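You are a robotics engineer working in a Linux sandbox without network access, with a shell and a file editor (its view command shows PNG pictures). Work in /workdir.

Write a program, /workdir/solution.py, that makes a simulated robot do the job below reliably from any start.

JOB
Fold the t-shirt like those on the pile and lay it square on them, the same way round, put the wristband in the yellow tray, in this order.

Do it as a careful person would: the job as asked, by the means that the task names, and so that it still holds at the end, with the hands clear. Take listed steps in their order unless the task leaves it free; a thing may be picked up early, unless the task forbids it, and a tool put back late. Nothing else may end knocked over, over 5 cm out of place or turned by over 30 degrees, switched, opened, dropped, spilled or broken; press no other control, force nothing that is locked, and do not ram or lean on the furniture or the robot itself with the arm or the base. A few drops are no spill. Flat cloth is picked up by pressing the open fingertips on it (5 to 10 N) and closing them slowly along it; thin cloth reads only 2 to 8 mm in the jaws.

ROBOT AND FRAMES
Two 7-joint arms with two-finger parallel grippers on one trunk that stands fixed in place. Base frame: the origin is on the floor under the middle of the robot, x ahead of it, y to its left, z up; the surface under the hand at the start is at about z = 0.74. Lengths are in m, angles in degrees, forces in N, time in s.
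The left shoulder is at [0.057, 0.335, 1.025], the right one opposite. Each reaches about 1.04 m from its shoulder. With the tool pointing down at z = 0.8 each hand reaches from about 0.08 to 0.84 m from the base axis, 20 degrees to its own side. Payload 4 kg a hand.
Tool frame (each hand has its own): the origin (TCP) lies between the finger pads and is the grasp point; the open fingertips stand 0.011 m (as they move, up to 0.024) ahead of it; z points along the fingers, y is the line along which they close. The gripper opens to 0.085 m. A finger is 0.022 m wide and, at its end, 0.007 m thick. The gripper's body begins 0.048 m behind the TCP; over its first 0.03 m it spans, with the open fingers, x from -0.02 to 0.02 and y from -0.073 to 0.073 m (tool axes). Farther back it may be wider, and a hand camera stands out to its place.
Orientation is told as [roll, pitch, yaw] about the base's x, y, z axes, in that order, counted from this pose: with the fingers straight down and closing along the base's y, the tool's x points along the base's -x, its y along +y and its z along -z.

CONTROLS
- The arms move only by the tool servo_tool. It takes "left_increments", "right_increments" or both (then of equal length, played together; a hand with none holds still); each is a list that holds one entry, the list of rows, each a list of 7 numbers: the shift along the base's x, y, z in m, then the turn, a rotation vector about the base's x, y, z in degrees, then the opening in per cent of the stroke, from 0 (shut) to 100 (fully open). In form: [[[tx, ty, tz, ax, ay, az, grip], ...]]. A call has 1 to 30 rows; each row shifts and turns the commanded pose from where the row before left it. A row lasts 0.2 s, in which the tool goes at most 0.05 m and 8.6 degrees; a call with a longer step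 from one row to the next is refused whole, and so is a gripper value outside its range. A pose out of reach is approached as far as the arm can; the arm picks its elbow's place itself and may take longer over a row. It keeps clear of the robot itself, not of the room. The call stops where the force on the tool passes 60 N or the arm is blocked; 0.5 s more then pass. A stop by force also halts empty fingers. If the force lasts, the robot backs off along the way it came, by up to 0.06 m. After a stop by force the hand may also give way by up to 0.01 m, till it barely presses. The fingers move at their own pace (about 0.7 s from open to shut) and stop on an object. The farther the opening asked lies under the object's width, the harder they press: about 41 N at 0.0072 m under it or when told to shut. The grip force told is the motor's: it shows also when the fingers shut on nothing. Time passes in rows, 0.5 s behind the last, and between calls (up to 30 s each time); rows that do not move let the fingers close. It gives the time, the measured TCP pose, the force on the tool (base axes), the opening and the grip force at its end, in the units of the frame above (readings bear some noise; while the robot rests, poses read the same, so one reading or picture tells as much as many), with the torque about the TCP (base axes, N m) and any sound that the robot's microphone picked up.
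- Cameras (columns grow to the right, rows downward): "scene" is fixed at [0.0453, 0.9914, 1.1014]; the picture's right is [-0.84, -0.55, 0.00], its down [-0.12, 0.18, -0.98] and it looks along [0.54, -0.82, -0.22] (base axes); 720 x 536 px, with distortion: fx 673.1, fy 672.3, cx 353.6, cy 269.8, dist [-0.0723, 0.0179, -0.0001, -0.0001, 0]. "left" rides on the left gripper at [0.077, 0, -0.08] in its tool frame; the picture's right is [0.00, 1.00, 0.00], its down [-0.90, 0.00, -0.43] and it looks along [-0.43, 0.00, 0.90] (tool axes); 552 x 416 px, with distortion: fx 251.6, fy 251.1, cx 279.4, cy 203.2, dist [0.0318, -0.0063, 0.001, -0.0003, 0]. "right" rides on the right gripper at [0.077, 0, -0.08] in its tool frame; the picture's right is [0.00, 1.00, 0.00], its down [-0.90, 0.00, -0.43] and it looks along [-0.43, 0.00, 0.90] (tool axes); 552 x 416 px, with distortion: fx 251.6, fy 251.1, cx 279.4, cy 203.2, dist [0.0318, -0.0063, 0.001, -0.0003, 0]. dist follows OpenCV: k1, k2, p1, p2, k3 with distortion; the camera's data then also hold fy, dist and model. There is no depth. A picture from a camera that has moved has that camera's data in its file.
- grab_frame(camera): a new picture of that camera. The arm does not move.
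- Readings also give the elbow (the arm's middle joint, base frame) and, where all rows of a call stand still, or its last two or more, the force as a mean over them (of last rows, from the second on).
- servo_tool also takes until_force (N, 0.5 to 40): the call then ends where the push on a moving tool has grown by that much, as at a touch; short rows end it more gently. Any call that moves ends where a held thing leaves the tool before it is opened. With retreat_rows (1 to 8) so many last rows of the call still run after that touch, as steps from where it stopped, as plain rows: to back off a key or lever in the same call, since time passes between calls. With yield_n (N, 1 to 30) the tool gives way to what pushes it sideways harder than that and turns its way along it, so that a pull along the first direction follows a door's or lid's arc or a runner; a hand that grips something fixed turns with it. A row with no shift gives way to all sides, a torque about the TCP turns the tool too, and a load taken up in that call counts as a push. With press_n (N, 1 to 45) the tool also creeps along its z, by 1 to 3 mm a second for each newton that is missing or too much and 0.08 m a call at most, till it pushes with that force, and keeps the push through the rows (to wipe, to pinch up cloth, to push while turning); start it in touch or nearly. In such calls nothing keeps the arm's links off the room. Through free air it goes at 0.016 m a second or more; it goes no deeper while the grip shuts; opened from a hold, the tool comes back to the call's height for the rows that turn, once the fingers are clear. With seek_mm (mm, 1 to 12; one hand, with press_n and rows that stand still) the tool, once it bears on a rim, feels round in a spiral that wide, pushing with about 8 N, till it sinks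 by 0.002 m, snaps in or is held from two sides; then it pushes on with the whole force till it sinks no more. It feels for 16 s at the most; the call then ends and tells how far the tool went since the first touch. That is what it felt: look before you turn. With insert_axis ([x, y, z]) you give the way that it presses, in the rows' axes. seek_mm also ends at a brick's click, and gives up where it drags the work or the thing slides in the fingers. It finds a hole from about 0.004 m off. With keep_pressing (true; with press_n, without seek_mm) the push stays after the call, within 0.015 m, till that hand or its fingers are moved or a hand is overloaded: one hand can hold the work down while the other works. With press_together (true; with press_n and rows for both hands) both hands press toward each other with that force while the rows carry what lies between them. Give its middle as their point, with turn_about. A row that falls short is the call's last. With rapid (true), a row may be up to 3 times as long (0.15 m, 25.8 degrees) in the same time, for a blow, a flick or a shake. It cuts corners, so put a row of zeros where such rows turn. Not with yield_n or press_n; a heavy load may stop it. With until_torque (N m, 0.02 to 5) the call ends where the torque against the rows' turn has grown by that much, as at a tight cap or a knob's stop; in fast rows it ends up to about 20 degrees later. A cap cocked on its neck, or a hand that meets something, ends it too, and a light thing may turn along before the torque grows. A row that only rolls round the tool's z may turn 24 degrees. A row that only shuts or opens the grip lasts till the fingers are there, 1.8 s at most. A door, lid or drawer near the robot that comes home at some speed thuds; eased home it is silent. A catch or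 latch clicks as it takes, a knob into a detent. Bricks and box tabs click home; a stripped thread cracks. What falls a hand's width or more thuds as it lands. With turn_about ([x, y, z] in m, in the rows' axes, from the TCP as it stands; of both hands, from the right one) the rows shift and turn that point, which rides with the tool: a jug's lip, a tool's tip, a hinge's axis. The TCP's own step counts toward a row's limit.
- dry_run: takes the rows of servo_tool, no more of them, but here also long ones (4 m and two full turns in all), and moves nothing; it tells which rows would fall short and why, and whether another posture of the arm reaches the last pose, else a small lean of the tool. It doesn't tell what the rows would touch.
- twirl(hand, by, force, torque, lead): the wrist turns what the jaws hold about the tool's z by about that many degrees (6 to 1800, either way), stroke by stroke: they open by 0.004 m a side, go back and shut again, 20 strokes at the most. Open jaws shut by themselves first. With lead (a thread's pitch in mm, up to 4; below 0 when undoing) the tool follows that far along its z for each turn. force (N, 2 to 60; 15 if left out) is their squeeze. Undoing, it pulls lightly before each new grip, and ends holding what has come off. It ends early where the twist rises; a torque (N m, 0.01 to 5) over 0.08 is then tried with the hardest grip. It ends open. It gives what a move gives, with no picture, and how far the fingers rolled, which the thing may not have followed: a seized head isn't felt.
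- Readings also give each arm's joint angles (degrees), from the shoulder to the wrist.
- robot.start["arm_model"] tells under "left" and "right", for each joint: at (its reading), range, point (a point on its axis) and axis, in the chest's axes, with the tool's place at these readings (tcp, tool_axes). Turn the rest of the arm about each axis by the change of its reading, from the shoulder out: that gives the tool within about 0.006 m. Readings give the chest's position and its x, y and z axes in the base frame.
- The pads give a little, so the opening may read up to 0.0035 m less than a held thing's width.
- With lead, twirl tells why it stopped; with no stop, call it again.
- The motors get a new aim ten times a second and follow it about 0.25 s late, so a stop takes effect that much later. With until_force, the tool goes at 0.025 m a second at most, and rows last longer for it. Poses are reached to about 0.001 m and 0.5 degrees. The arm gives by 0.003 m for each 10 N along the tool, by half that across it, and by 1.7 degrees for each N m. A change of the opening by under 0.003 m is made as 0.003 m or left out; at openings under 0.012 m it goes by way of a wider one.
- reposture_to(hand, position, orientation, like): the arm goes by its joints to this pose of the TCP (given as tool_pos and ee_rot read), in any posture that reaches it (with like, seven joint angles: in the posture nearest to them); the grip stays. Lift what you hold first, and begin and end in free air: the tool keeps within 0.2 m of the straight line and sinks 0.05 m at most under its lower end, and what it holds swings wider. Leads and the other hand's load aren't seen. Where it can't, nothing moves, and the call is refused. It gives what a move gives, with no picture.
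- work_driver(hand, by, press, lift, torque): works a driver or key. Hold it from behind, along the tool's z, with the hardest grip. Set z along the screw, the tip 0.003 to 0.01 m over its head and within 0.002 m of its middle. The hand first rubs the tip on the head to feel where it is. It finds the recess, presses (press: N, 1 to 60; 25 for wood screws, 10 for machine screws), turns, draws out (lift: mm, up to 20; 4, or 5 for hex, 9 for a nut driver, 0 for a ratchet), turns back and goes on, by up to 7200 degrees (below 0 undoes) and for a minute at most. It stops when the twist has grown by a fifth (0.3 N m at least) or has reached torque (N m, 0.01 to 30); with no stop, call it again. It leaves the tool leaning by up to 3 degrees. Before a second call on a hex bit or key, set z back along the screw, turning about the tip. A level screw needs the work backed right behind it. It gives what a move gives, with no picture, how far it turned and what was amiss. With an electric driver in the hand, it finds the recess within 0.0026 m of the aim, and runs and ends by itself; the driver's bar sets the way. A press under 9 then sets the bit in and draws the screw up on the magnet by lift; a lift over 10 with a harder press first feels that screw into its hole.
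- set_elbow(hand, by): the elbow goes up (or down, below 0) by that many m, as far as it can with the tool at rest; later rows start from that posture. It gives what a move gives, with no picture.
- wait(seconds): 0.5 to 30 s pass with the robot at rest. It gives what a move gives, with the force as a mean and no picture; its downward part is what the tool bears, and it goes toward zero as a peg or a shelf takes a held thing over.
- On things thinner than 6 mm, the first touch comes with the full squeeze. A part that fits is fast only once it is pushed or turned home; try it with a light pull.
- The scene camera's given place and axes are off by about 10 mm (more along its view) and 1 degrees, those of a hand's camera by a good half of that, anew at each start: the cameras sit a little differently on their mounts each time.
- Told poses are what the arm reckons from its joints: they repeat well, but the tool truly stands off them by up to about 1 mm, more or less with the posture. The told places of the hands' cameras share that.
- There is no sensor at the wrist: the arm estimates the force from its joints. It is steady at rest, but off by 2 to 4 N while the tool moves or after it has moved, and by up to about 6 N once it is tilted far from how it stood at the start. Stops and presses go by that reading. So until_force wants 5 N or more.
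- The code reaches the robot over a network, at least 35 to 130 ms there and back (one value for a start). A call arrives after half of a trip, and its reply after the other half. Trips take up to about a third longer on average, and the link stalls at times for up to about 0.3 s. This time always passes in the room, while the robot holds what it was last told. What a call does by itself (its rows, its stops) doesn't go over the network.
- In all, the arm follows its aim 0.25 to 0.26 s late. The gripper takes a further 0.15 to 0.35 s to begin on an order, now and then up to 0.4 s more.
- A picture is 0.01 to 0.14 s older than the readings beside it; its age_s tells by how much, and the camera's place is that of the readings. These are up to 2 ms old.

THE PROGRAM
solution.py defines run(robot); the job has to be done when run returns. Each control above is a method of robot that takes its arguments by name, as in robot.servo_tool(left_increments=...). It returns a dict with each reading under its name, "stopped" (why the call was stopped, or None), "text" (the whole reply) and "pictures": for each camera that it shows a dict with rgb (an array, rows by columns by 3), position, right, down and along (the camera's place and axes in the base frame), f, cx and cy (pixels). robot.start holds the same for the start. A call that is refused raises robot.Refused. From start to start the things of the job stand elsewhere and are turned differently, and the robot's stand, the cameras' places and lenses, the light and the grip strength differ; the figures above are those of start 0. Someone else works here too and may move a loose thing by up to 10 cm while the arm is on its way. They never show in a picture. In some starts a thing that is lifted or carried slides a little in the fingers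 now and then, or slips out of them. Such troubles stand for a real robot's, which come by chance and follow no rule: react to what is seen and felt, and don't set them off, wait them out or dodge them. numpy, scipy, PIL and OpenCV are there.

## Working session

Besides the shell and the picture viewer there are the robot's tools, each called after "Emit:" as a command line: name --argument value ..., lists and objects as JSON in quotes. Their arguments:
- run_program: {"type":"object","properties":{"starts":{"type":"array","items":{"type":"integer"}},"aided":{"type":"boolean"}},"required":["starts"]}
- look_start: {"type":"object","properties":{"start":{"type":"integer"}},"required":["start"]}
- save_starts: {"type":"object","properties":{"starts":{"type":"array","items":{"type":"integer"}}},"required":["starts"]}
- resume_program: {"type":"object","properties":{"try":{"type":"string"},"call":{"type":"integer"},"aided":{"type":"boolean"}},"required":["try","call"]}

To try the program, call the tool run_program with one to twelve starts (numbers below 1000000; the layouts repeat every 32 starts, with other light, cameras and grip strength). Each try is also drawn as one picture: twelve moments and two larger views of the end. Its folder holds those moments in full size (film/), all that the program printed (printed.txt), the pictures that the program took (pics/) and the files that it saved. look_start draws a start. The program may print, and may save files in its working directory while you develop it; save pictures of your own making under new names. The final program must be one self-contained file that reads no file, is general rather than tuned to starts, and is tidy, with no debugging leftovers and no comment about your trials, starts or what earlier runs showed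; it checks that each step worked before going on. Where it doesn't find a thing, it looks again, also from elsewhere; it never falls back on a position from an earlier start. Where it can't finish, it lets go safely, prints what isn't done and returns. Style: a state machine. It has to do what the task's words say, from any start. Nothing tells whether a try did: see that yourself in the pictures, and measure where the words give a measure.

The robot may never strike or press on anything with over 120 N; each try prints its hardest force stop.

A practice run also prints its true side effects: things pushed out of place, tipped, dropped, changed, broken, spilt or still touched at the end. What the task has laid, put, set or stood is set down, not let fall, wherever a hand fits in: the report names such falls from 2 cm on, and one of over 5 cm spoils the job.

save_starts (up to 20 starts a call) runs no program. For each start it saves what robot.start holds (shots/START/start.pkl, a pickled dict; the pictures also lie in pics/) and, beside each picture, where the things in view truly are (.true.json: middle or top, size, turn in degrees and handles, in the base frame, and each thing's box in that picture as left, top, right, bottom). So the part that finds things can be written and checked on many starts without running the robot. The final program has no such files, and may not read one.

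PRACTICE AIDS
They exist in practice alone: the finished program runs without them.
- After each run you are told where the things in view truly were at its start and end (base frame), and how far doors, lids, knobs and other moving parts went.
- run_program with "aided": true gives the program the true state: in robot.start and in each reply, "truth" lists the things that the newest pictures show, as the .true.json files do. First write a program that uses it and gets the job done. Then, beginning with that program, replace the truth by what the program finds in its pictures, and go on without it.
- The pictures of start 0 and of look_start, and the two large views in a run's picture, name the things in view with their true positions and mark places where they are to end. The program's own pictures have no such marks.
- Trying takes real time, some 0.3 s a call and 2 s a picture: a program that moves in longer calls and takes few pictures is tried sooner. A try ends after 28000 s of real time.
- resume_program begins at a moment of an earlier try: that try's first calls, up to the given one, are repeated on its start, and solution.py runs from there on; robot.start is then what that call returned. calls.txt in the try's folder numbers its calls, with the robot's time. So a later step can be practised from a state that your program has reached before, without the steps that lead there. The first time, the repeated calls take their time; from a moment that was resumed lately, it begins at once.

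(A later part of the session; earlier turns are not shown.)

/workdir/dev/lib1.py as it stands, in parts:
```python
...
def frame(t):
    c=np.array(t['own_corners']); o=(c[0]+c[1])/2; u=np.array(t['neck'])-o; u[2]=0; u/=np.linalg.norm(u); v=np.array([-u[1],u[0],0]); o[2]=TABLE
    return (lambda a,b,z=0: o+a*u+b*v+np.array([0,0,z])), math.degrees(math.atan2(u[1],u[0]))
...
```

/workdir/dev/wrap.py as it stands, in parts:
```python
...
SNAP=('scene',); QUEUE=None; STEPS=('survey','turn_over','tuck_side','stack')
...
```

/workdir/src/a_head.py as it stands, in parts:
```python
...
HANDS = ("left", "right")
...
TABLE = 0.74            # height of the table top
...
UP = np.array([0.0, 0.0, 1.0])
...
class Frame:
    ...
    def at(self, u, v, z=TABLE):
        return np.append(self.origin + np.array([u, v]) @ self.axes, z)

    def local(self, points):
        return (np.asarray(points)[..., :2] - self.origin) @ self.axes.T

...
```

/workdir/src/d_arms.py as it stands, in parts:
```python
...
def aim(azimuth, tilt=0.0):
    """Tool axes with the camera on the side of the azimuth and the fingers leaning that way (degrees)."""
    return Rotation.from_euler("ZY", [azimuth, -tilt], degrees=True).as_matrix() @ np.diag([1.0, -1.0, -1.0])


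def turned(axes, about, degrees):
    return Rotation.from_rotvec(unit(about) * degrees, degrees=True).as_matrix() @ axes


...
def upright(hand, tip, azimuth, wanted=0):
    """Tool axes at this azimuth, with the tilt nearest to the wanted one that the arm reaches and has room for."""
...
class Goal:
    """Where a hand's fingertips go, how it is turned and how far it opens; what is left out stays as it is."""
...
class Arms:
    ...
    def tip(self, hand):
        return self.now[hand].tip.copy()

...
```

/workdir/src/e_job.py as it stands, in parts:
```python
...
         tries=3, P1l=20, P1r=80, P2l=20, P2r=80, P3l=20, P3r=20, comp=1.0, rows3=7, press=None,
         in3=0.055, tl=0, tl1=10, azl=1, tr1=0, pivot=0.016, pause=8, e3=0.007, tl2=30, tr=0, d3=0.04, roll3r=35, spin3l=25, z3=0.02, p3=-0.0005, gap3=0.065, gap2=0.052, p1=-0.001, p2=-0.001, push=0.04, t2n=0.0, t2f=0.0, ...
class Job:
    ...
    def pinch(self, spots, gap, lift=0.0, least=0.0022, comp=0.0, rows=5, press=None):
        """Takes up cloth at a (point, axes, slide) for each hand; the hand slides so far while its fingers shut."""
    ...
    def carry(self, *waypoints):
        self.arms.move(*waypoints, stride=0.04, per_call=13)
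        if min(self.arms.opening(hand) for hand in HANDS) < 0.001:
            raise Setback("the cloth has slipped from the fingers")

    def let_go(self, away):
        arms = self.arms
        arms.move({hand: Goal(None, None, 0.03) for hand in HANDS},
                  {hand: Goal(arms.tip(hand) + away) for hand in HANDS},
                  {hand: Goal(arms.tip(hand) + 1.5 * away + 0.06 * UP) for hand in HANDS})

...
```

```bash
cd /workdir; cat src/e_job.py
```

```text
# ---------------------------------------------------------------------------------------------- the job

K = dict(gap=0.044, zn=0.335, zf=0.43, on=0.105, of=0.18, du=0.0, s1=0.0, vn=0.018, vf=-0.008, roll1=0,
         w=0.280, h2=-0.01, d2=0.015, roll2n=30, roll2f=10, u2n=0.04, u2f=0.075, z2=0.016, s2=0.028,
         tries=3, P1l=20, P1r=80, P2l=20, P2r=80, P3l=20, P3r=20, comp=1.0, rows3=7, press=None,
         in3=0.055, tl=0, tl1=10, azl=1, tr1=0, pivot=0.016, pause=8, e3=0.007, tl2=30, tr=0, d3=0.04, roll3r=35, spin3l=25, z3=0.02, p3=-0.0005, gap3=0.065, gap2=0.052, p1=-0.001, p2=-0.001, push=0.04, t2n=0.0, t2f=0.0, s3=0.012)


class Job:
    def __init__(self, robot):
        self.robot = robot
        self.arms = Arms(robot)
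        self.mounts = {hand: np.zeros(6) for hand in HANDS}

    # ------------------------------------------------------------------ looking

    def views_from(self, **places):
        """Pictures taken with the fingertips at (x, y, z, azimuth, tilt) for each hand named."""
        self.arms.rise(0.88)
        self.arms.move({hand: Goal(place[:3], aim(*place[3:]), 0.0) for hand, place in places.items()})
        return [View(hand, self.robot.grab_frame(camera=hand)["pictures"][hand]) for hand in places]

    def look_at_shirt(self, y):
        edge = self.pile.frame.origin[0]
        views = []
        for x, tilt in ((edge + 0.12, 10), (edge + 0.38, 20)):
            views += self.views_from(left=(x, y + 0.14, 1.17, 0, tilt), right=(x, y - 0.14, 1.17, 0, tilt))
        top = TopView(views, self.mounts)
        masks = [mask for mask in top.cloths() if abs(np.median(top.xy[mask][:, 1]) - y) < 0.2]
        if not masks:
            raise Setback("the shirt is not in view")
        return TurnedShirt(top, masks[0], self.flat)

    def look_at_pile(self, middle):
        top = TopView(self.views_from(right=(middle[0] - 0.075, middle[1], 1.2, 0, 10)), self.mounts, PILE_TOP - 0.004)
        masks = [mask for mask in top.cloths() if np.linalg.norm(top.xy[mask].mean(0) - middle[:2]) < 0.15]
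        if not masks:
            raise Setback("the pile is not in view")
        return Pile(top, masks[0])

    def survey(self):
        self.arms.regroup(left=POST[20], right=POST[20])
        views = self.views_from(left=(0.5, 0.5, 1.15, 90, 10), right=(0.5, -0.45, 1.15, -90, 10))
        for x, tilt in ((0.66, 20), (0.34, 10)):
            views += self.views_from(left=(x, 0.3, 1.17, 0, tilt), right=(x, -0.15, 1.17, 0, tilt))
        top = TopView(views, self.mounts)
        self.mounts = calibrate(views, top.xy[top.cloths()[0]])
        top = TopView(views, self.mounts)
        shirt, pile = top.cloths()[:2]
        self.pile = self.look_at_pile(top.xy[pile].mean(0))
        self.flat = FlatShirt(top, shirt, 2 * self.pile.length - 0.01)
        top = TopView(views, self.mounts, 0.755)
        self.tray = tray_in(top)
        self.band = band_in(top)

    # ------------------------------------------------------------------ handling cloth

    def pinch(self, spots, gap, lift=0.0, least=0.0022, comp=0.0, rows=5, press=None):
        """Takes up cloth at a (point, axes, slide) for each hand; the hand slides so far while its fingers shut."""
        arms = self.arms
        spots = dict(spots)
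        for attempt in range(K['tries']):
            down = {hand: point + UP * (lift - 0.0002 - 0.001 * attempt + 0.008 * abs(axes[2, 0]))
                    for hand, (point, axes, _) in spots.items()}

            def closing(part, before):
                return {hand: Goal(down[hand] + part * slide + comp * shortfall(gap * (1 - before)) * axes[:, 2],
                                   None, gap * (1 - part)) for hand, (_, axes, slide) in spots.items()}

            arms.move({hand: Goal(down[hand] + 0.06 * UP, spots[hand][1], gap) for hand in spots},
                      {hand: Goal(down[hand] + 0.016 * UP) for hand in spots})
            parts = np.linspace(0, 1, rows + 1)
            if press:
                arms.move({"rows": 2, **{hand: Goal(goal.tip + 0.003 * UP) for hand, goal in closing(0, 0).items()}})
                arms.move({"rows": 3, **{hand: Goal() for hand in spots}},
                          {"rows": rows, **{hand: Goal(None, None, 0.0) for hand in spots}},
                          {hand: Goal() for hand in spots}, press_n=press)
                for hand in spots:
                    arms.now[hand] = Goal(arms.measured(hand).tip, arms.axes(hand), 0.0)
            else:
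                arms.move({"rows": 2, **closing(0, 0)}, *(closing(*pair) for pair in zip(parts[1:], parts)),
                          closing(1, 1))
            spots = {hand: spot for hand, spot in spots.items() if arms.opening(hand) < least}
            if not spots:
                return
            arms.move({hand: Goal(arms.tip(hand) + 0.01 * UP, None, gap) for hand in spots})
        raise Setback("the cloth stays on the table")

    def carry(self, *waypoints):
        self.arms.move(*waypoints, stride=0.04, per_call=13)
        if min(self.arms.opening(hand) for hand in HANDS) < 0.001:
            raise Setback("the cloth has slipped from the fingers")

    def let_go(self, away):
        arms = self.arms
        arms.move({hand: Goal(None, None, 0.03) for hand in HANDS},
                  {hand: Goal(arms.tip(hand) + away) for hand in HANDS},
                  {hand: Goal(arms.tip(hand) + 1.5 * away + 0.06 * UP) for hand in HANDS})

    # ------------------------------------------------------------------ folding

    def free_place(self):
        """A frame for the turned shirt that is clear of the pile and the tray and within reach."""
        least = max(self.pile.outline[:, 1].max(), self.tray.origin[1] + 0.075) + 0.025 + K['w'] / 2
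        for y in np.append(np.arange(-0.03, least, -0.005), least):
            frame = Frame((self.pile.frame.origin[0] - 0.012, y), 0.0)
            if np.linalg.norm(frame.at(*self.flat.sleeve_tip - [0, K['gap']]) - SHOULDER["right"]) < 0.985:
                break
        return frame

    def turn_over(self):
        flat, gap, half = self.flat, K['gap'], K['w'] / 2
        self.arms.regroup(left=POST[K['P1l']], right=POST[K['P1r']])
        place = self.free_place()
        heading = math.degrees(flat.frame.yaw)
        along, across = (np.append(axis, 0) for axis in flat.frame.axes)
        near_v, far_v = flat.width / 2 + 0.002 - gap, flat.sleeve_tip[1] - 0.003 - gap
        near_u = max(0.016, self.pile.frame.origin[0] + 0.01 - flat.frame.at(0, -near_v)[0])
        far_u = flat.sleeve_tip[0]
        corner, cuff = flat.frame.at(near_u, -near_v - gap / 2), flat.frame.at(far_u, -far_v - gap / 2)
        self.pinch({"left": (corner, aim(heading, -20), across * gap / 2),
                    "right": (cuff, upright("right", cuff, heading), across * gap / 2)}, gap, K['p1'], comp=1)

        def both(near, far):
            return {"left": Goal(place.at(near_u + K['du'], near[0], TABLE + near[1]),
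                                 turned(aim(0, -10), (1, 0, 0), -K['roll1'])),
                    "right": Goal(place.at(far_u + K['du'] + K['s1'], far[0], TABLE + far[1]), aim(0, 9))}

        zn, zf, vn, vf = K['zn'], K['zf'], near_v + K['vn'], far_v + K['vf']
        self.carry(both((-half - K['on'], zn), (-half - K['of'], zf)))
        self.carry(both((0.05 - half, zn), (0.06 - half, zf)), both((vn - 0.01, 0.04), (vn, 0.14)),
                   both((vn, 0.016), (vf, 0.016)))
        self.let_go(0.012 * across)
        self.arms.regroup(left=POST[20], right=POST[K['P2r']])
        self.shirt = self.look_at_shirt(place.at(0.35, 0.08)[1])

    def tuck_side(self):
        frame, gap, half = self.shirt.frame, K['gap2'], K['w'] / 2
        self.arms.regroup(left=POST[K['P2l']], right=POST[K['P2r']])
        heading = math.degrees(frame.yaw)
        along, across = (np.append(axis, 0) for axis in frame.axes)
        near_u = max(self.shirt.hem + K['u2n'] - 0.01, self.pile.frame.origin[0] + 0.02 - frame.at(0, half)[0])
        far_u = self.flat.length - K['u2f']
        near, far = frame.at(near_u, half + K['t2n']), frame.at(far_u, half + K['t2f'])
        near_axes, far_axes = upright("left", near, heading), upright("right", far, heading)
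        self.pinch({"left": (near, near_axes, -across * gap / 2), "right": (far, far_axes, -across * gap / 2)}, gap,
                   K['p2'], comp=1, rows=6)
        held = half - gap / 2
        height = half + held + K['h2']

        def both(v, z, near_roll, far_roll):
            return {"left": Goal(frame.at(near_u - K['s2'] / 2, v + K['t2n'] * (z < 0.1), TABLE + z + K['t2n'] * (z > 0.1)), turned(near_axes, along, -near_roll)),
                    "right": Goal(frame.at(far_u + K['s2'] / 2, v + K['t2f'] * (z < 0.1), TABLE + z + K['t2f'] * (z > 0.1)), turned(far_axes, along, -far_roll))}

        self.carry(both(0.02 - half, height, 15, 0))
        self.carry(both(held + K['d2'], K['z2'], K['roll2n'], K['roll2f']))
        self.let_go(0.02 * across)
        self.arms.regroup(left=POST[20], right=POST[20])
        self.shirt = self.look_at_shirt(frame.at(0.35, 0)[1])

    def stack(self):
        shirt, gap = self.shirt, K['gap3']
        self.pile = pile = self.look_at_pile(self.pile.frame.at(self.pile.length / 2, 0))
        self.arms.regroup(left=POST[K['P3l']], right=POST[K['P3r']])
        frame = shirt.frame
        u = self.flat.length - pile.length + 0.002
        sides = {"left": shirt.left @ [1, u] - K['in3'], "right": shirt.right @ [1, u] + K['in3']}
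        middle = (sides["left"] + sides["right"]) / 2
        heading = math.degrees(frame.yaw)
        sense = K['azl']
        axes = {"left": aim(heading - 90 * sense, sense * K['tl']), "right": aim(heading - 90, K['tr'])}
        self.pinch({hand: (frame.at(u, sides[hand]), axes[hand], np.zeros(3)) for hand in HANDS}, gap, K['p3'],
                   0.0052, K['comp'], K['rows3'], K['press'])
        sides = {"left": sides["left"] + K['s3'] / 2, "right": sides["right"] - K['s3'] / 2}
        hang = pile.length - gap / 2
        heading = math.degrees(pile.frame.yaw)
        along, across = (np.append(axis, 0) for axis in pile.frame.axes)

        def over_pile(u, z, turn):
            leans = {"left": K['tl1'] + turn * (K['tl2'] - K['tl1']), "right": K['tr1'] * (1 - turn)}
            goals = {}
            for hand in HANDS:
                point = pile.frame.at(u, sides[hand] - middle, PILE_TOP + z)
                leant = within_reach(hand, point, aim(heading - 90, leans[hand]))
                goals[hand] = Goal(point + K['pivot'] * (leant[:, 2] - axes[hand][:, 2]), leant)
            return goals

        self.carry({hand: Goal(frame.at(u, sides[hand], PILE_TOP + hang + 0.03)) for hand in HANDS})
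        self.carry(over_pile(pile.length + K['d3'], hang + 0.03, 0))
        self.carry({"rows": K['pause'], **over_pile(pile.length + K['d3'] - 0.005, hang + 0.005, 0)})
        reach = pile.length + K['d3'] - 0.005 - gap / 2 - 0.035
        self.carry(*(over_pile(gap / 2 + 0.035 + part * reach, K['z3'] + 0.02 + part * (hang - K['z3'] - 0.015), 1 - part)
                     for part in (0.67, 0.33, 0)), over_pile(gap / 2 + K['e3'], K['z3'], 1))
        self.let_go(-K['push'] * along)
        self.arms.move({hand: Goal(self.arms.tip(hand) + [0.1, 0, 0.1]) for hand in HANDS})
        self.arms.regroup(left=POST[20], right=POST[20])
        self.stacked = self.look_at_pile(pile.frame.at(pile.length / 2, 0))

    # ------------------------------------------------------------------ the wristband

    def small_things(self, hand):
        """A top view at the height of the wristband and the tray, from where the hand is."""
        picture = self.robot.grab_frame(camera=hand)["pictures"][hand]
        return TopView([View(hand, picture, self.arms.opening(hand) < 0.01)], self.mounts, TABLE + 0.012)

    def search(self, finder, name, last_seen):
        """Looks for a thing where it was last seen, then all over the table."""
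        spots = [] if last_seen is None else [last_seen]
        spots += [(x, y) for y in (0.55, 0.15, -0.2, -0.55) for x in (0.7, 0.4)]
        for x, y in spots:
            hand = "left" if y > 0 else "right"
            self.arms.regroup(**{other: POST[20] for other in HANDS if other != hand})
            azimuth = azimuth_of(hand, (x, y))
            tip = np.array([x, y, 1.1]) - 0.1 * aim(azimuth)[:, 0]
            self.arms.rise(0.88)
            self.arms.move({hand: Goal(tip, aim(azimuth, 15), 0.0)})
            found = finder(self.small_things(hand))
            if found is not None:
                return found
        raise Setback("the %s is nowhere to be seen" % name)

    def find_band(self):
        self.tray = self.search(tray_in, "yellow tray", self.tray and self.tray.origin)
        self.band = self.search(band_in, "wristband", self.band)

    def take_band(self):
        arms = self.arms
        hand = self.holder = "left" if self.band[1] > RELAY[1] + 0.13 else "right"
        end = np.append(RELAY if hand == "left" else self.tray.origin, TABLE)
        spot = np.append(self.band, TABLE)
        self.lean = max(lean_for(hand, spot), lean_for(hand, end)) + 5
        axes = aim(azimuth_of(hand, spot), self.lean)
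        depth = UP * (0.004 + 0.011 * abs(axes[2, 0])) + shortfall(BAND) * axes[:, 2]
        arms.regroup(**{other: POST[20] for other in HANDS if other != hand})
        for distance in (0.14, 0.05):
            for _ in range(4):
                arms.move({hand: Goal(np.append(self.band, TABLE) + depth - distance * axes[:, 2], axes, STROKE)})
                band = band_in(self.small_things(hand))
                if band is None:
                    raise Setback("the wristband is not under the hand")
                shift, self.band = np.linalg.norm(band - self.band), band
                if shift < 0.01:
                    break
        grasp = np.append(self.band, TABLE) + depth
        arms.move({hand: Goal(grasp + 0.025 * UP)})
        arms.feel(hand, grasp, 8)
        if arms.tip(hand)[2] > grasp[2] + 0.005:
            raise Setback("a finger has landed on something")
        arms.move({"rows": 4, hand: Goal(None, None, BAND - 0.013)}, {"rows": 2, hand: Goal()})
        self.grip_height = arms.tip(hand)[2] - TABLE
        self.carry_band(np.append(self.band, TABLE + 0.015))

    def carry_band(self, *bottoms, azimuth=None):
        """Takes the underside of the held wristband through these points."""
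        arms, hand = self.arms, self.holder
        for bottom in bottoms:
            axes = aim(azimuth_of(hand, bottom) if azimuth is None else azimuth, self.lean)
            arms.move({hand: Goal(bottom + self.grip_height * UP, axes)}, stride=0.03)
            if arms.reading[hand + "_finger_force"] < 1.5:
                raise Setback("the wristband is not in the fingers")

    def set_band_down(self, spot):
        arms, hand = self.arms, self.holder
        arms.feel(hand, spot + (self.grip_height - 0.0015) * UP, 6)
        arms.move({"rows": 3, hand: Goal(None, None, BAND + 0.016)}, {hand: Goal()},
                  {hand: Goal(arms.tip(hand) + 0.14 * UP)})
        self.band = spot[:2]

    def relay_band(self):
        self.carry_band(np.append(RELAY, TABLE + 0.015))
        self.set_band_down(np.append(RELAY, TABLE))

    def put_band(self):
        over = TABLE + 0.038
        self.carry_band(np.append(self.band, over), np.append(self.tray.origin + [0, 0.2], over))
        for _ in range(3):
            self.carry_band(np.append(self.tray.origin, over), azimuth=np.clip(math.degrees(self.tray.yaw), -40, 40))
            tray = self.small_things(self.holder)
            break
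        self.set_band_down(np.append(self.tray.origin, TABLE + 0.004))
        top = self.small_things(self.holder)
        tray, band = tray_in(top), band_in(top)
        print("band in tray", None if tray is None or band is None else tray.local(band))

    def band_steps(self):
        self.find_band()
        self.take_band()
        if self.holder == "left":
            self.relay_band()
            self.take_band()
        self.put_band()
        self.arms.regroup(left=POST[20], right=POST[20])
```

```bash
cd /workdir; cat dev/wrap.py dev/cfg.py dev/build.sh; cat dev/tv.py dev/sn.py
```

```text
import os, pickle, time, traceback
def start_no(): return int(os.getcwd().split('start')[-1].split('_')[0])
def freeze(o):
    if type(o).__name__ in('Frame','FlatShirt','Pile','TurnedShirt','Tray'): return ('__obj__',type(o).__name__,{k:freeze(v) for k,v in vars(o).items()})
    return o
def thaw(o):
    if isinstance(o,tuple) and len(o)==3 and isinstance(o[0],str) and o[0]=='__obj__':
        x=object.__new__(globals()[o[1]]); vars(x).update({k:thaw(v) for k,v in o[2].items()}); return x
    return o
class Spy:
    """logs calls"""
    def __init__(s,robot):
        s.r=robot; s.Refused=robot.Refused; s.log=[]; s.f=open('trace.txt','w'); s.t0=time.time(); s.start=robot.start
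        s.log.append(('start',s.start)); s.tag=''; s.calls=0
    def say(s,*a): print(*a,file=s.f,flush=True)
    def __getattr__(s,name):
        def call(**kw):
            r=dict(getattr(s.r,name)(**kw)); s.calls+=1
            if name=='servo_tool' and SNAP and all(0.001<r[h+'_opening']<0.015 for h in HANDS):
                r['snaps']={c:s.r.grab_frame(camera=c)['pictures'][c] for c in SNAP}; s.calls+=len(SNAP)
            r['calls']=s.calls
            s.log.append((s.tag,r))
            if name in('servo_tool','reposture_to'):
                n=len([v for k,v in kw.items() if 'incr' in k][0][0]) if name=='servo_tool' else -1
                s.say('#%d/%d %s n=%d t=%.1f wall=%.0f'%(len(s.log)-1,s.calls,s.tag,n,r.get('time_s',-1),time.time()-s.t0),r.get('stopped') or '',' | '.join(l for l in r['text'].split('\n') if ':' not in l[:34] and 'joints allow' not in l))
                for h in HANDS:
                    if h+'_increments' in kw or kw.get('hand')==h: s.say('    ',h[0],r[h+'_tool_pos'],'F',r[h+'_force'],'o',r[h+'_opening'],np.round(r.get(h+'_joint angles')).astype(int))
            return r
        return call
    def save(s): pickle.dump(s.log,open('log.pkl','wb'))
def show(spy,job):
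    np.set_printoptions(precision=3,suppress=True,linewidth=200)
    s=getattr(job,'shirt',None); out=[]
    if spy.tag=='survey': out=[job.flat.frame.origin,'%.1f'%math.degrees(job.flat.frame.yaw),'L %.3f'%job.flat.length]
    elif spy.tag in('turn_over','tuck_side') and hasattr(s,'emblem'):
        out=[s.frame.origin,'%.1f'%math.degrees(s.frame.yaw),'hem %.3f'%s.hem,'L',np.array([s.left@[1,u] for u in(.05,.65)]),'R',np.array([s.right@[1,u] for u in(.05,.65)])]
    elif spy.tag=='stack' and hasattr(job,'stacked'):
        p,q=job.pile,job.stacked; P=p.frame.local(q.outline)
        out=['u',np.array([P[:,0].min(),P[:,0].max()-p.length]),'v',np.array([P[:,1].min()+p.width/2,P[:,1].max()-p.width/2]),'emblem',None if q.emblem is None else p.frame.local(q.emblem)-p.frame.local(p.emblem)]
    spy.say('==',spy.tag,'call',spy.calls,*out)
    if out and spy.tag!='survey': print(spy.tag[:4],*out)
    pickle.dump({k:freeze(v) for k,v in vars(job).items() if k not in('robot','arms')},open('state_%s.pkl'%spy.tag,'wb'))
def next_ticket():
    for i in range(99):
        try: os.mkdir('/workdir/dev/tickets/%d'%i); return i
        except FileExistsError: pass
def run(robot):
    spy=Spy(robot); V=dict(QUEUE[next_ticket()] if QUEUE else VARIANT(start_no())); state=V.pop('state',None); steps=V.pop('steps',STEPS); K.update(V); spy.say(V,state)
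    job=Job(spy)
    if state: vars(job).update({k:thaw(v) for k,v in pickle.load(open('/workdir/runs/%s/state_%s.pkl'%state,'rb')).items()})
    try:
        for name in steps:
            spy.tag=name
            try: (globals()[name](job) if name in globals() else getattr(job,name)())
            except Setback as e:
                print(name,'SETBACK',e); spy.say('SETBACK',e); break
            finally: pickle.dump(job.mounts,open('mounts.pkl','wb'))
            show(spy,job)
    except Exception: spy.say(traceback.format_exc()); print(traceback.format_exc()[-400:])
    finally: spy.save()
def scan(job,c,z,xs):
    for i,dx in enumerate(xs):
        for dy in (-0.11,-0.04,0.03,0.11)[::1-2*(i%2)]:
            job.arms.move({'right':Goal((c[0]+dx,c[1]+dy,z),aim(0,10),0.0)}); r=job.robot.grab_frame(camera='right')
    for t in r.get('truth',[]):
        if 'own_corners' in t: job.robot.say(t); job.robot.say('top_z',t['top_z'],'mean',t['centre'][2])
def scan_pile(job): scan(job,job.pile.frame.at(.18,0),1.03,(-0.15,0.02))
def scan_strip(job):
    job.arms.move({'left':Goal((0.5,0.35,1.1))}); scan(job,job.shirt.frame.at(.35,0),1.0,(-0.27,-0.04,0.17))
    job.arms.regroup(left=POST[20],right=POST[20])
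def scan_turned(job): scan_strip(job)
SNAP=('scene',); QUEUE=None; STEPS=('survey','turn_over','tuck_side','stack')
def VARIANT(n): return {}
STEPS=('survey','turn_over','scan_turned','tuck_side','scan_strip','stack','scan_pile')
K.update(w=0.276,h2=0.003,d2=0.02)
def VARIANT(n): return {30:dict(), 6:dict(pivot=0.026,h2=0.015), 0:dict(tl=18,tl1=18,tl2=35,on=0.085,of=0.15), 3:dict(in3=0.065,d2=0.035,zn=0.35,zf=0.45), 8:dict(s3=0.005,roll2n=0,roll2f=0,zn=0.32,zf=0.41), 13:dict(tr1=-25,s1=-0.012,s2=0.036)}[n%32]
#!/bin/bash
# build.sh [cfg.py]: with a cfg the dev wrapper is added
cd /workdir; rm -rf dev/tickets; mkdir dev/tickets
if [ -n "$1" ]; then cat src/[a-e]_*.py dev/wrap.py "$1" > solution.py; else cat src/*.py > solution.py; fi
python3 -m py_compile solution.py && rm -rf __pycache__
"""tv.py out tag runs...: calibrated top views after a step"""
import sys,pickle; sys.path.insert(0,'/workdir/dev')
exec(''.join(open('/workdir/src/'+f).read() for f in('a_head.py','b_sight.py','c_measure.py')))
def load(run): return pickle.load(open('/workdir/runs/%s/log.pkl'%run,'rb')),pickle.load(open('/workdir/runs/%s/mounts.pkl'%run,'rb'))
def rgbtop(pics,M,cx,cy,h,w,z=0.742,res=0.0016):
    xs=np.arange(cx+h/2,cx-h/2,-res)[:int(h/res)-1]; ys=np.arange(cy+w/2,cy-w/2,-res)[:int(w/res)-1]
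    P=np.stack([*np.meshgrid(xs,ys,indexing='ij'),np.full((len(xs),len(ys)),z)],-1); acc=0; tot=1e-12
    for c,p in pics:
        v=View(c,p); a,b=v.project(P,M[c]); pl,_=v.pose(M[c])
        wt=cv2.remap(cv2.blur(cv2.erode(v.free.astype('f4'),np.ones((5,5)),borderValue=0),(9,9)),a,b,cv2.INTER_LINEAR)*((pl[2]-z)/np.linalg.norm(P-pl,axis=2))**20
        im=cv2.remap(np.ascontiguousarray(p['rgb'][...,::-1]),a,b,cv2.INTER_CUBIC).astype('f4')
        im*=200/np.percentile(p['rgb'][:230].reshape(-1,3)[:,::-1],85,axis=0)
        acc=acc+wt[...,None]*im; tot=tot+wt
    im=np.clip(acc/tot[...,None],0,255).astype('u1')
    return im,(lambda q:(int(round((cy+w/2-q[1])/res)),int(round((cx+h/2-q[0])/res))))
if __name__=='__main__':
  rows=[]
  for tag in sys.argv[2].split(','):
    ims=[]
    for run in sys.argv[3:]:
        L,M=load(run); pics=[(c,p) for t,r in L if t==tag for c,p in r.get('pictures',{}).items()]
        W=0.62 if tag=='turn_over' else 0.42
        if not pics: continue
        if tag=='stack':
            if len(pics)<2: continue
            pp=pics[0][1]['position']; T=TopView([View(*pics[0])],M,0.775); m=[m for m in T.cloths() if np.linalg.norm(T.xy[m].mean(0)-pp[:2])<.15][0]; pile=Pile(T,m); c=pile.frame.at(.178,0)
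            im,f=rgbtop(pics[-1:],M,c[0],c[1],0.5,0.44,0.785,0.0012)
            cv2.polylines(im,[np.array([f(pile.frame.at(u,v)) for u,v in((-.007,-.143),(-.007,.143),(.365,.143),(.365,-.143))])],True,(0,0,255),1)
        else:
            pics=pics[-4:]; c=np.mean([p['position'] for _,p in pics],0)
            im,f=rgbtop(pics,M,c[0]+0.05,c[1]+(0.03 if W>.5 else 0),0.78,W,res=0.0018)
        cv2.putText(im,run.split('start')[1],(4,18),0,0.6,(0,0,255),2); ims.append(im)
    if ims: rows.append(np.hstack(ims))
  w=max(r.shape[1] for r in rows)
  cv2.imwrite(sys.argv[1],np.vstack([np.pad(r,((0,0),(0,w-r.shape[1]),(0,0))) for r in rows]))
"""sn.py out cols width tags runs...: snapshots taken while cloth is held"""
import sys,pickle,cv2,numpy as np; sys.path.insert(0,'/workdir/dev')
from vis import sheet,bgr
ims=[];lab=[]
for run in sys.argv[5:]:
    L=pickle.load(open('/workdir/runs/%s/log.pkl'%run,'rb'))
    for i,(t,r) in enumerate(L):
        if t[:4] in sys.argv[4]:
            for c,p in r.get('snaps',{}).items(): ims.append(bgr(p,int(sys.argv[3]))); lab.append('%s #%d %s'%(run.split('start')[1],i,t[:4]))
sheet(ims,sys.argv[1],int(sys.argv[2]),lab)
```

```bash
cd /workdir; python3 dev/tv.py view/a.png turn_over 018_start6 018_start13 018_start3 018_start30; python3 dev/sn.py view/b.png 3 520 turn 018_start6 018_start13 018_start3; grep -A2 turn_over runs/018_start6/trace.txt | head -40
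```

```text
#15/15 turn_over n=9 t=35.6 wall=49  
     l [0.5004, 0.25, 1.1246] F [-1.7, -0.6, -0.5] o 0.0 [ -4  20 -22  69   7  92 -16]
     r [0.5004, -0.2495, 1.1245] F [-1.6, -0.7, 0.7] o 0.0 [15 18  8 70 -3 92 -8]
#16/16 turn_over n=-1 t=40.7 wall=56  
     r [0.5002, -0.25, 1.1248] F [-1.6, -0.3, 0.3] o 0.0 [-27  35 -76  68  34 100 -38]
#17/17 turn_over n=1 t=41.5 wall=58  
     l [0.5, 0.2501, 1.125] F [-1.0, -0.4, -0.9] o 0.0 [ -4  20 -22  69   7  92 -16]
     r [0.5002, -0.2501, 1.1238] F [2.0, 0.6, -1.7] o 0.0 [-28  34 -76  69  34  99 -38]
#18/18 turn_over n=15 t=45.1 wall=63  
     l [0.3173, -0.2603, 0.7826] F [-1.6, 1.0, 1.0] o 0.0439 [ 52  72 -23  38   4  82 -62]
     r [0.8108, -0.3877, 0.7834] F [-1.3, -0.7, 1.2] o 0.0439 [-16  78 -57  34  58  73 -13]
#19/20 turn_over n=8 t=47.8 wall=96  
     l [0.317, -0.2376, 0.766] F [-2.0, 1.5, 4.3] o 0.0036 [ 49  70 -25  47   6  76 -62]
     r [0.8098, -0.3637, 0.7677] F [1.3, -3.9, 3.2] o 0.0043 [-16  78 -58  37  60  71 -16]
#20/22 turn_over n=11 t=50.8 wall=135  
     l [0.3123, -0.3477, 1.0975] F [-2.9, -1.1, 1.4] o 0.0036 [ 59  47 -22  32   7  80 -73]
     r [0.8036, -0.4314, 1.1896] F [-2.2, -2.0, -1.7] o 0.0043 [-21  49 -64  28  55  81  -6]
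#21/24 turn_over n=11 t=54.4 wall=187  
     l [0.3161, -0.0643, 0.9655] F [-2.5, -0.3, 0.4] o 0.0036 [ 35  31 -26  84   4  71 -60]
     r [0.8042, -0.0569, 1.0595] F [0.5, -2.5, -0.2] o 0.0043 [ 10  58 -57  32  60  75 -37]
#22/26 turn_over n=10 t=57.2 wall=238  
     l [0.3159, 0.1115, 0.7809] F [-0.1, 0.6, 0.5] o 0.0036 [ 20  38 -21 118  12  34 -48]
     r [0.8023, 0.2021, 0.7747] F [-2.5, -2.4, -1.2] o 0.0043 [ 27  84 -48  32  72  37 -63]
#23/27 turn_over n=4 t=59.8 wall=262  
     l [0.3162, 0.1296, 0.8405] F [-1.2, 0.5, -0.3] o 0.0304 [ 15  29 -24 118   8  44 -43]
     r [0.8023, 0.219, 0.8307] F [-2.5, -2.2, 0.9] o 0.0304 [ 28  80 -50  32  74  38 -63]
#24/28 turn_over n=2 t=60.8 wall=263  
     l [0.3165, 0.13, 0.9245] F [-0.7, 1.6, -0.6] o 0.0304 [ 12  20 -27 111   3  59 -40]
     r [0.8021, 0.2195, 0.9178] F [-3.5, -0.8, -0.9] o 0.0304 [ 27  74 -53  32  72  43 -60]
#25/29 turn_over n=14 t=65.1 wall=268  
     l [0.5, 0.2504, 1.1245] F [-0.6, 0.4, -0.4] o 0.0 [ -4  20 -21  69   6  92 -16]
     r [0.5003, -0.25, 1.124] F [0.4, 0.4, -1.0] o 0.0 [-28  35 -77  68  35 100 -39]
#26/30 turn_over n=1 t=65.9 wall=270  
     l [0.5, 0.2504, 1.1245] F [-0.6, 0.5, -0.4] o 0.0 [ -4  20 -21  69   6  92 -16]
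     r [0.5003, -0.2502, 1.1244] F [0.4, 0.6, -1.0] o 0.0 [-28  35 -77  68  35 100 -39]
#27/31 turn_over n=5 t=67.4 wall=272  
     l [0.4137, 0.1048, 1.195] F [-0.6, 0.9, -1.6] o 0.0 [ 16  11 -27  69  11  93 -41]
     r [0.4145, -0.1743, 1.1933] F [0.5, 0.6, 0.1] o 0.0 [-32  19 -86  75  27  96 -48]
#30/34 turn_over n=6 t=69.3 wall=276  
     l [0.6694, 0.105, 1.1929] F [-0.6, -0.4, -0.7] o 0.0 [ 18  38 -22  30  24  94 -27]
```

View /workdir/view/a.png

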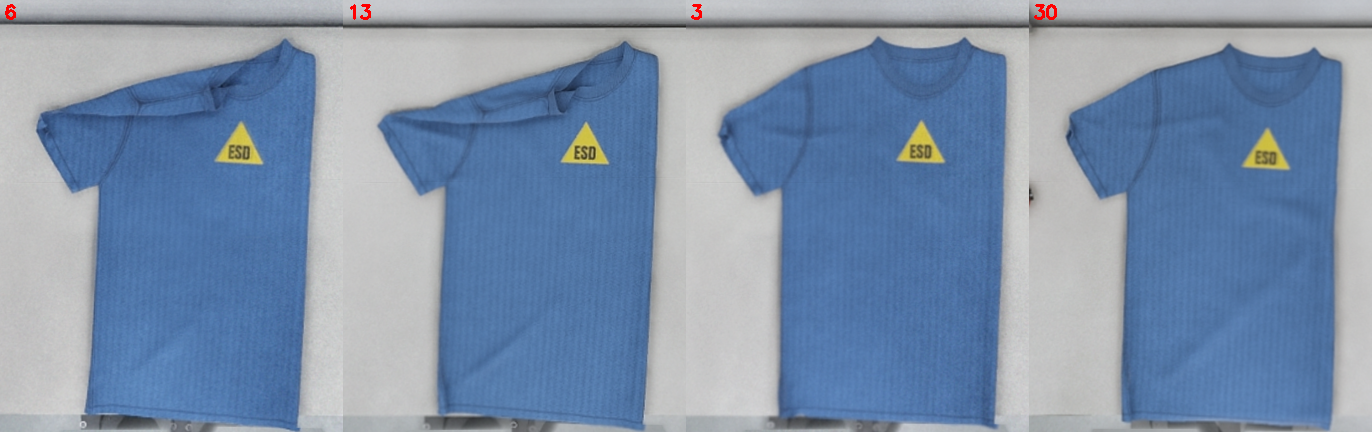

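View /workdir/view/b.png

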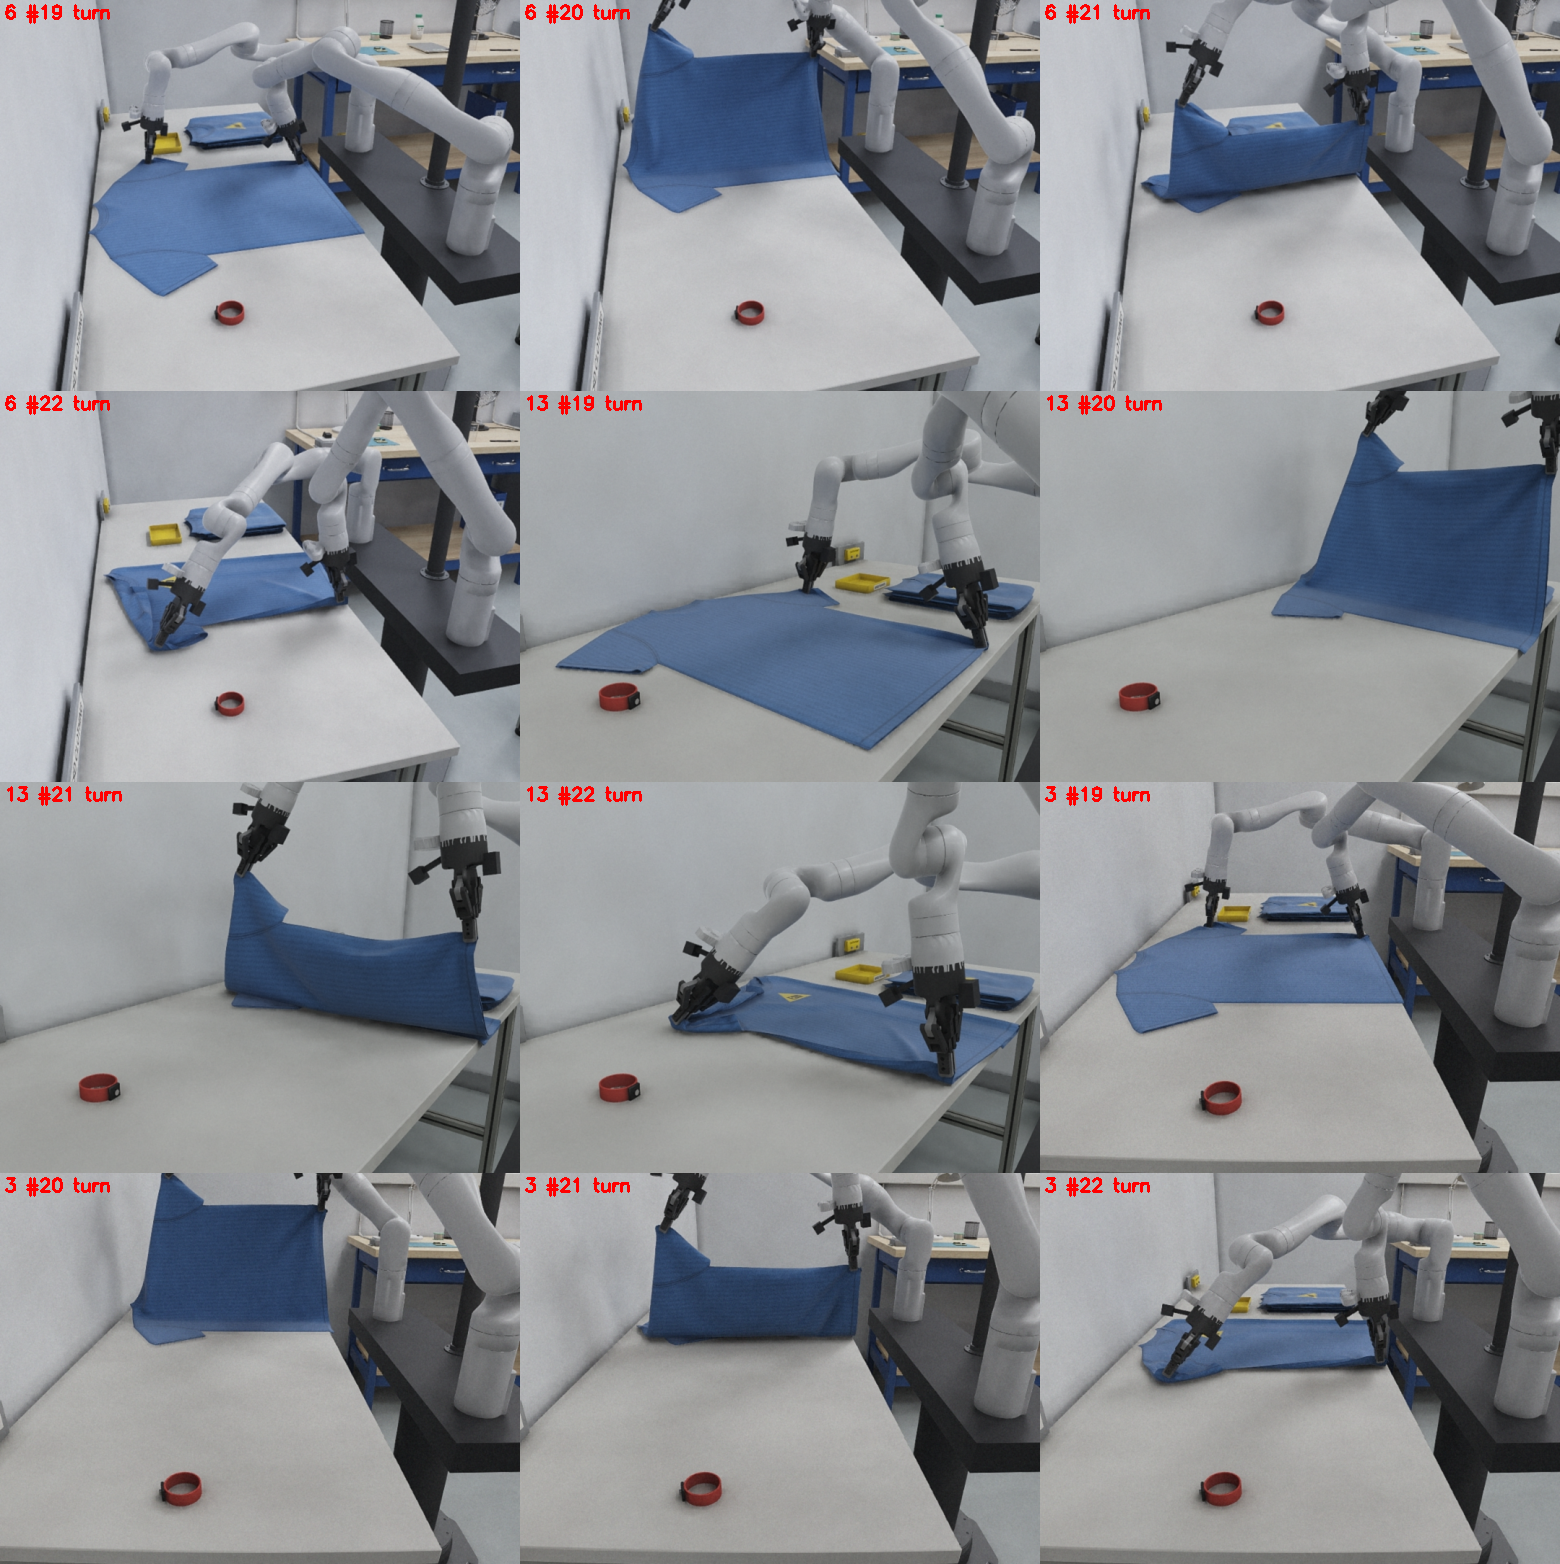

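```bash
cd /workdir; python3 - <<'E'
import re
p='src/e_job.py'; s=open(p).read()
old=s[s.index("        far_u = flat.sleeve_tip[0]\n"):s.index("        self.let_go(0.012 * across)")]
new='''        far_u = flat.sleeve_tip[0]
        closing, twist = across, 0
        if K['edge']:
            twist = 33
            far_u, far_v = flat.sleeve_tip + (K['edge'] + gap) * np.array([0.55, -0.835]) - 0.013 * np.array([0.835, 0.55])
            closing = turned(across, UP, -twist)
        corner, cuff = flat.frame.at(near_u, -near_v - gap / 2), flat.frame.at(far_u, -far_v) - closing * gap / 2
        self.pinch({"left": (corner, aim(heading, -20), across * gap / 2),
                    "right": (cuff, upright("right", cuff, heading - twist), closing * gap / 2)}, gap, K['p1'], comp=1)

        def both(near, far, shift=0.0, yaw=0.0):
            return {"left": Goal(place.at(near_u + K['du'] + shift, near[0], TABLE + near[1]),
                                 turned(aim(0, -10), (1, 0, 0), -K['roll1'])),
                    "right": Goal(place.at(far_u + K['du'] + K['s1'] + shift, far[0], TABLE + far[1]), aim(yaw, 9))}

        zn, zf, vn, vf = K['zn'], K['zf'] + far_v - 0.325, near_v + K['vn'], far_v + K['vf']
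        if K['peel'] is not None:
            starts = [place.local(self.arms.tip(hand))[1] for hand in HANDS]
            ahead = min(K['peel'] * zf, 0.12 - self.arms.tip("right")[1])
            self.carry(both((starts[0] + ahead * zn / zf, zn), (starts[1] + ahead, zf), K['sx'], K['yawf']))
        self.carry(both((-half - K['on'], zn), (-half - K['of'], zf), K['sx'], K['yawf']))
        self.carry(both((0.05 - half, zn), (0.06 - half, zf), K['sx'], K['yawf']), both((vn - 0.01, 0.04), (vf + 0.008 - 0.35 * (0.325 - far_v) * 0 - (0.325 - vn) * (not K['edge']) - 0.04 * bool(K['edge']), 0.14 if not K['edge'] else 0.1), 0, twist),
                   both((vn, 0.016), (vf, 0.016), 0, twist))
'''
s=s.replace(old,new).replace("K = dict(gap=0.044,","K = dict(edge=0, peel=None, sx=0.0, yawf=0, gap=0.044,")
open(p,'w').write(s)
E
cat > dev/cfg.py <<'E'
STEPS=('survey','turn_over'); SNAP=('scene','right')
K.update(w=0.276,h2=0.003,d2=0.02)
def VARIANT(n): return [dict(),dict(peel=0.95),dict(peel=0.6),dict(edge=0.06),dict(sx=0.04),dict(yawf=40)][n//32-1]
E
cat dev/ksim.py | head -80; dev/build.sh dev/cfg.py
```

```text
"""ksim.py [-v] layouts...: kinematic run of solution.py (dev build) with made-up perception"""
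import sys,os,json,glob,pickle,runpy,math,numpy as np
sys.path.insert(0,'/workdir/dev'); from kin import *
D=np.diag([-1.,1,-1]); H=('left','right')
def truth(n):
    T={}
    for f in glob.glob('/workdir/shots/%d/**/*.true.json'%n,recursive=True):
        j=json.load(open(f))
        for t in (j if isinstance(j,list) else j.get('things',j.get('truth',[]))): T.setdefault(t['name'],[]).append(t)
    return T
class Sim:
    class Refused(Exception): pass
    def __init__(s,n,verbose):
        s.start=pickle.load(open('/workdir/shots/%d/start.pkl'%n,'rb')); s.st={k:v for k,v in s.start.items() if k!='pictures'}; s.v=verbose
        s.P={h:(np.array(s.st[h+'_tool_pos']),Rot.from_euler('xyz',s.st[h+'_ee_rot'],degrees=True).as_matrix()@D) for h in H}
        s.q={h:ik(h,s.st[h+'_joint angles'],*s.P[h])[0] for h in H}; s.t=0; s.tag=''; s.stats={}; s.o={h:.085 for h in H}
    def note(s):
        S=s.stats.setdefault(s.tag,dict(clear=(9,),lim=(999,),err=0,j6=999))
        c=clear(s.q['left'],s.q['right']); S['clear']=min(S['clear'],c); s.cmin=min(s.cmin,c)
        for h in H:
            m=np.minimum(s.q[h]-A[h][5][:,0],A[h][5][:,1]-s.q[h]); S['lim']=min(S['lim'],(round(m.min()),h[0]+str(m.argmin()+1))); S['j6']=min(S['j6'],s.q[h][5])
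        return S
    def reply(s,what):
        for h in H:
            p,R=s.P[h]; s.st[h+'_tool_pos']=list(p); s.st[h+'_ee_rot']=list(Rot.from_matrix(R@D).as_euler('xyz',degrees=True)); s.st[h+'_joint angles']=list(s.q[h]); s.st[h+'_opening']=(.055 if .04<s.o[h]<.05 and s.tag[:4]=='band' else max(s.o[h],0.007)); s.st[h+'_force']=[0,0,0]; s.st[h+'_finger_force']=6
        s.st.update(time_s=s.t,text='',stopped=None)
        if s.v and (s.v=='-v' or s.tag[:4] in s.v): print(s.tag[:4],what,*['%s %s sw%d |'%(np.round(s.P[h][0],2),np.round(s.q[h]).astype(int),swivel(h,s.q[h])) for h in H],*s.cmin)
        return dict(s.st)
    def servo_tool(s,left_increments=None,right_increments=None,**kw):
        rows={h:r[0] for h,r in zip(H,(left_increments,right_increments)) if r}; n=len(list(rows.values())[0]); assert n<=30; s.cmin=(9,)
        for i in range(n):
            e=0
            for h in rows:
                w=rows[h][i]; p,R=s.P[h]; assert np.linalg.norm(w[:3])<=0.05 and np.linalg.norm(w[3:6])<=8.6 and 0<=w[6]<=100,w
                s.P[h]=p+w[:3],Rot.from_rotvec(w[3:6],degrees=True).as_matrix()@R; s.q[h],x=ik(h,s.q[h],*s.P[h],it=25); e=max(e,x); s.o[h]=w[6]*.00085
            S=s.note(); S['err']=max(S['err'],e)
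        s.t+=n*.2+.6; return s.reply('%2d'%n)
    def reposture_to(s,hand,position,orientation,like):
        p,R=np.array(position),Rot.from_euler('xyz',orientation,degrees=True).as_matrix()@D; q=np.array(like,float); s.cmin=(9,)
        for _ in range(12): q,e=ik(hand,q+.5*(np.array(like)-q),p,R,it=60)
        q0=s.q[hand]; s.t+=1+np.abs(q-q0).max()/40
        for f in np.linspace(0,1,8): s.q[hand]=q0+f*(q-q0); s.note()
        s.P[hand]=p,R; return s.reply('RP')
    def grab_frame(s,camera): return {**s.st,'pictures':{camera:None}}
LAY=pickle.load(open('/workdir/dev/layouts.pkl','rb')) if os.path.exists('/workdir/dev/layouts.pkl') else None
def run(G,n,verbose,V={}):
    g=G['Job'].survey.__globals__; Frame=g['Frame']; sim=Sim(n,verbose); lay=LAY[n]; g['K'].update(V)
    class O: pass
    g['View']=lambda *a:None
    job=G['Job'](sim)
    def pile(*a):
        o=O(); o.frame=Frame(lay['pile'],math.radians(lay['pile_yaw'])).moved(-.181,0); o.length=.356; o.width=.275
        o.outline=np.array([o.frame.at(u,v)[:2] for u in(0,.356) for v in(-.1375,.1375)]); return o
    def look_pile(m): job.views_from(right=(m[0]-0.075,m[1],1.2,0,10)); return pile()
    def look_shirt(y):
        e=job.pile.frame.origin[0]
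        for x,t in((e+.12,10),(e+.38,20)): job.views_from(left=(x,y+.14,1.17,0,t),right=(x,y-.14,1.17,0,t))
        o=O(); o.frame=job.free_place().moved(-.02,0); o.hem=.005; o.left=np.array([.14,0]); o.right=np.array([-.14,0]); return o
    job.look_at_pile=look_pile; job.look_at_shirt=look_shirt
    def survey():
        job.arms.regroup(left=g["POST"][20],right=g["POST"][20]); job.views_from(left=(0.5,0.5,1.15,90,10),right=(0.5,-0.45,1.15,-90,10))
        for x,t in((.66,20),(.34,10)): job.views_from(left=(x,.3,1.17,0,t),right=(x,-.15,1.17,0,t))
        job.pile=look_pile(lay['pile']); f=job.flat=O(); f.frame=Frame(lay['hem'],math.radians(lay['yaw'])); f.length=.702; f.width=.498; f.sleeve_tip=np.array([.535,.37]); job.tray=Frame(lay['tray'],0.); job.band=np.array(lay['band'])
    job.survey=survey; job.small_things=lambda h:None; g['tray_in']=lambda t:job.tray; g['band_in']=lambda t:job.band; g['print']=lambda *a:None
    for name in G['STEPS']:
        sim.tag=name
        try: g[name](job) if name in g else getattr(job,name)()
        except G['Setback'] as e: print(n,name,e)
    return sim
if __name__=='__main__':
    a=sys.argv[1:]; verbose=a.pop(0) if a and a[0][0]=='-' else None; V=eval('dict(%s)'%a.pop(0)) if a and '=' in a[0] else {}
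    G=runpy.run_path('/workdir/solution.py')
    for n in map(int,a) if a else range(32):
        sim=run(G,n,verbose,V)
        print('%2d t%3.0f'%(n,sim.t),' | '.join('%s %.2f %s-%s lim %d%s j6 %d%s'%(t[:4],S['clear'][0],S['clear'][1][0],S['clear'][2][0],*S['lim'],S['j6'],' ERR %.3f'%S['err'] if S['err']>.002 else '') for t,S in sim.stats.items()))
```

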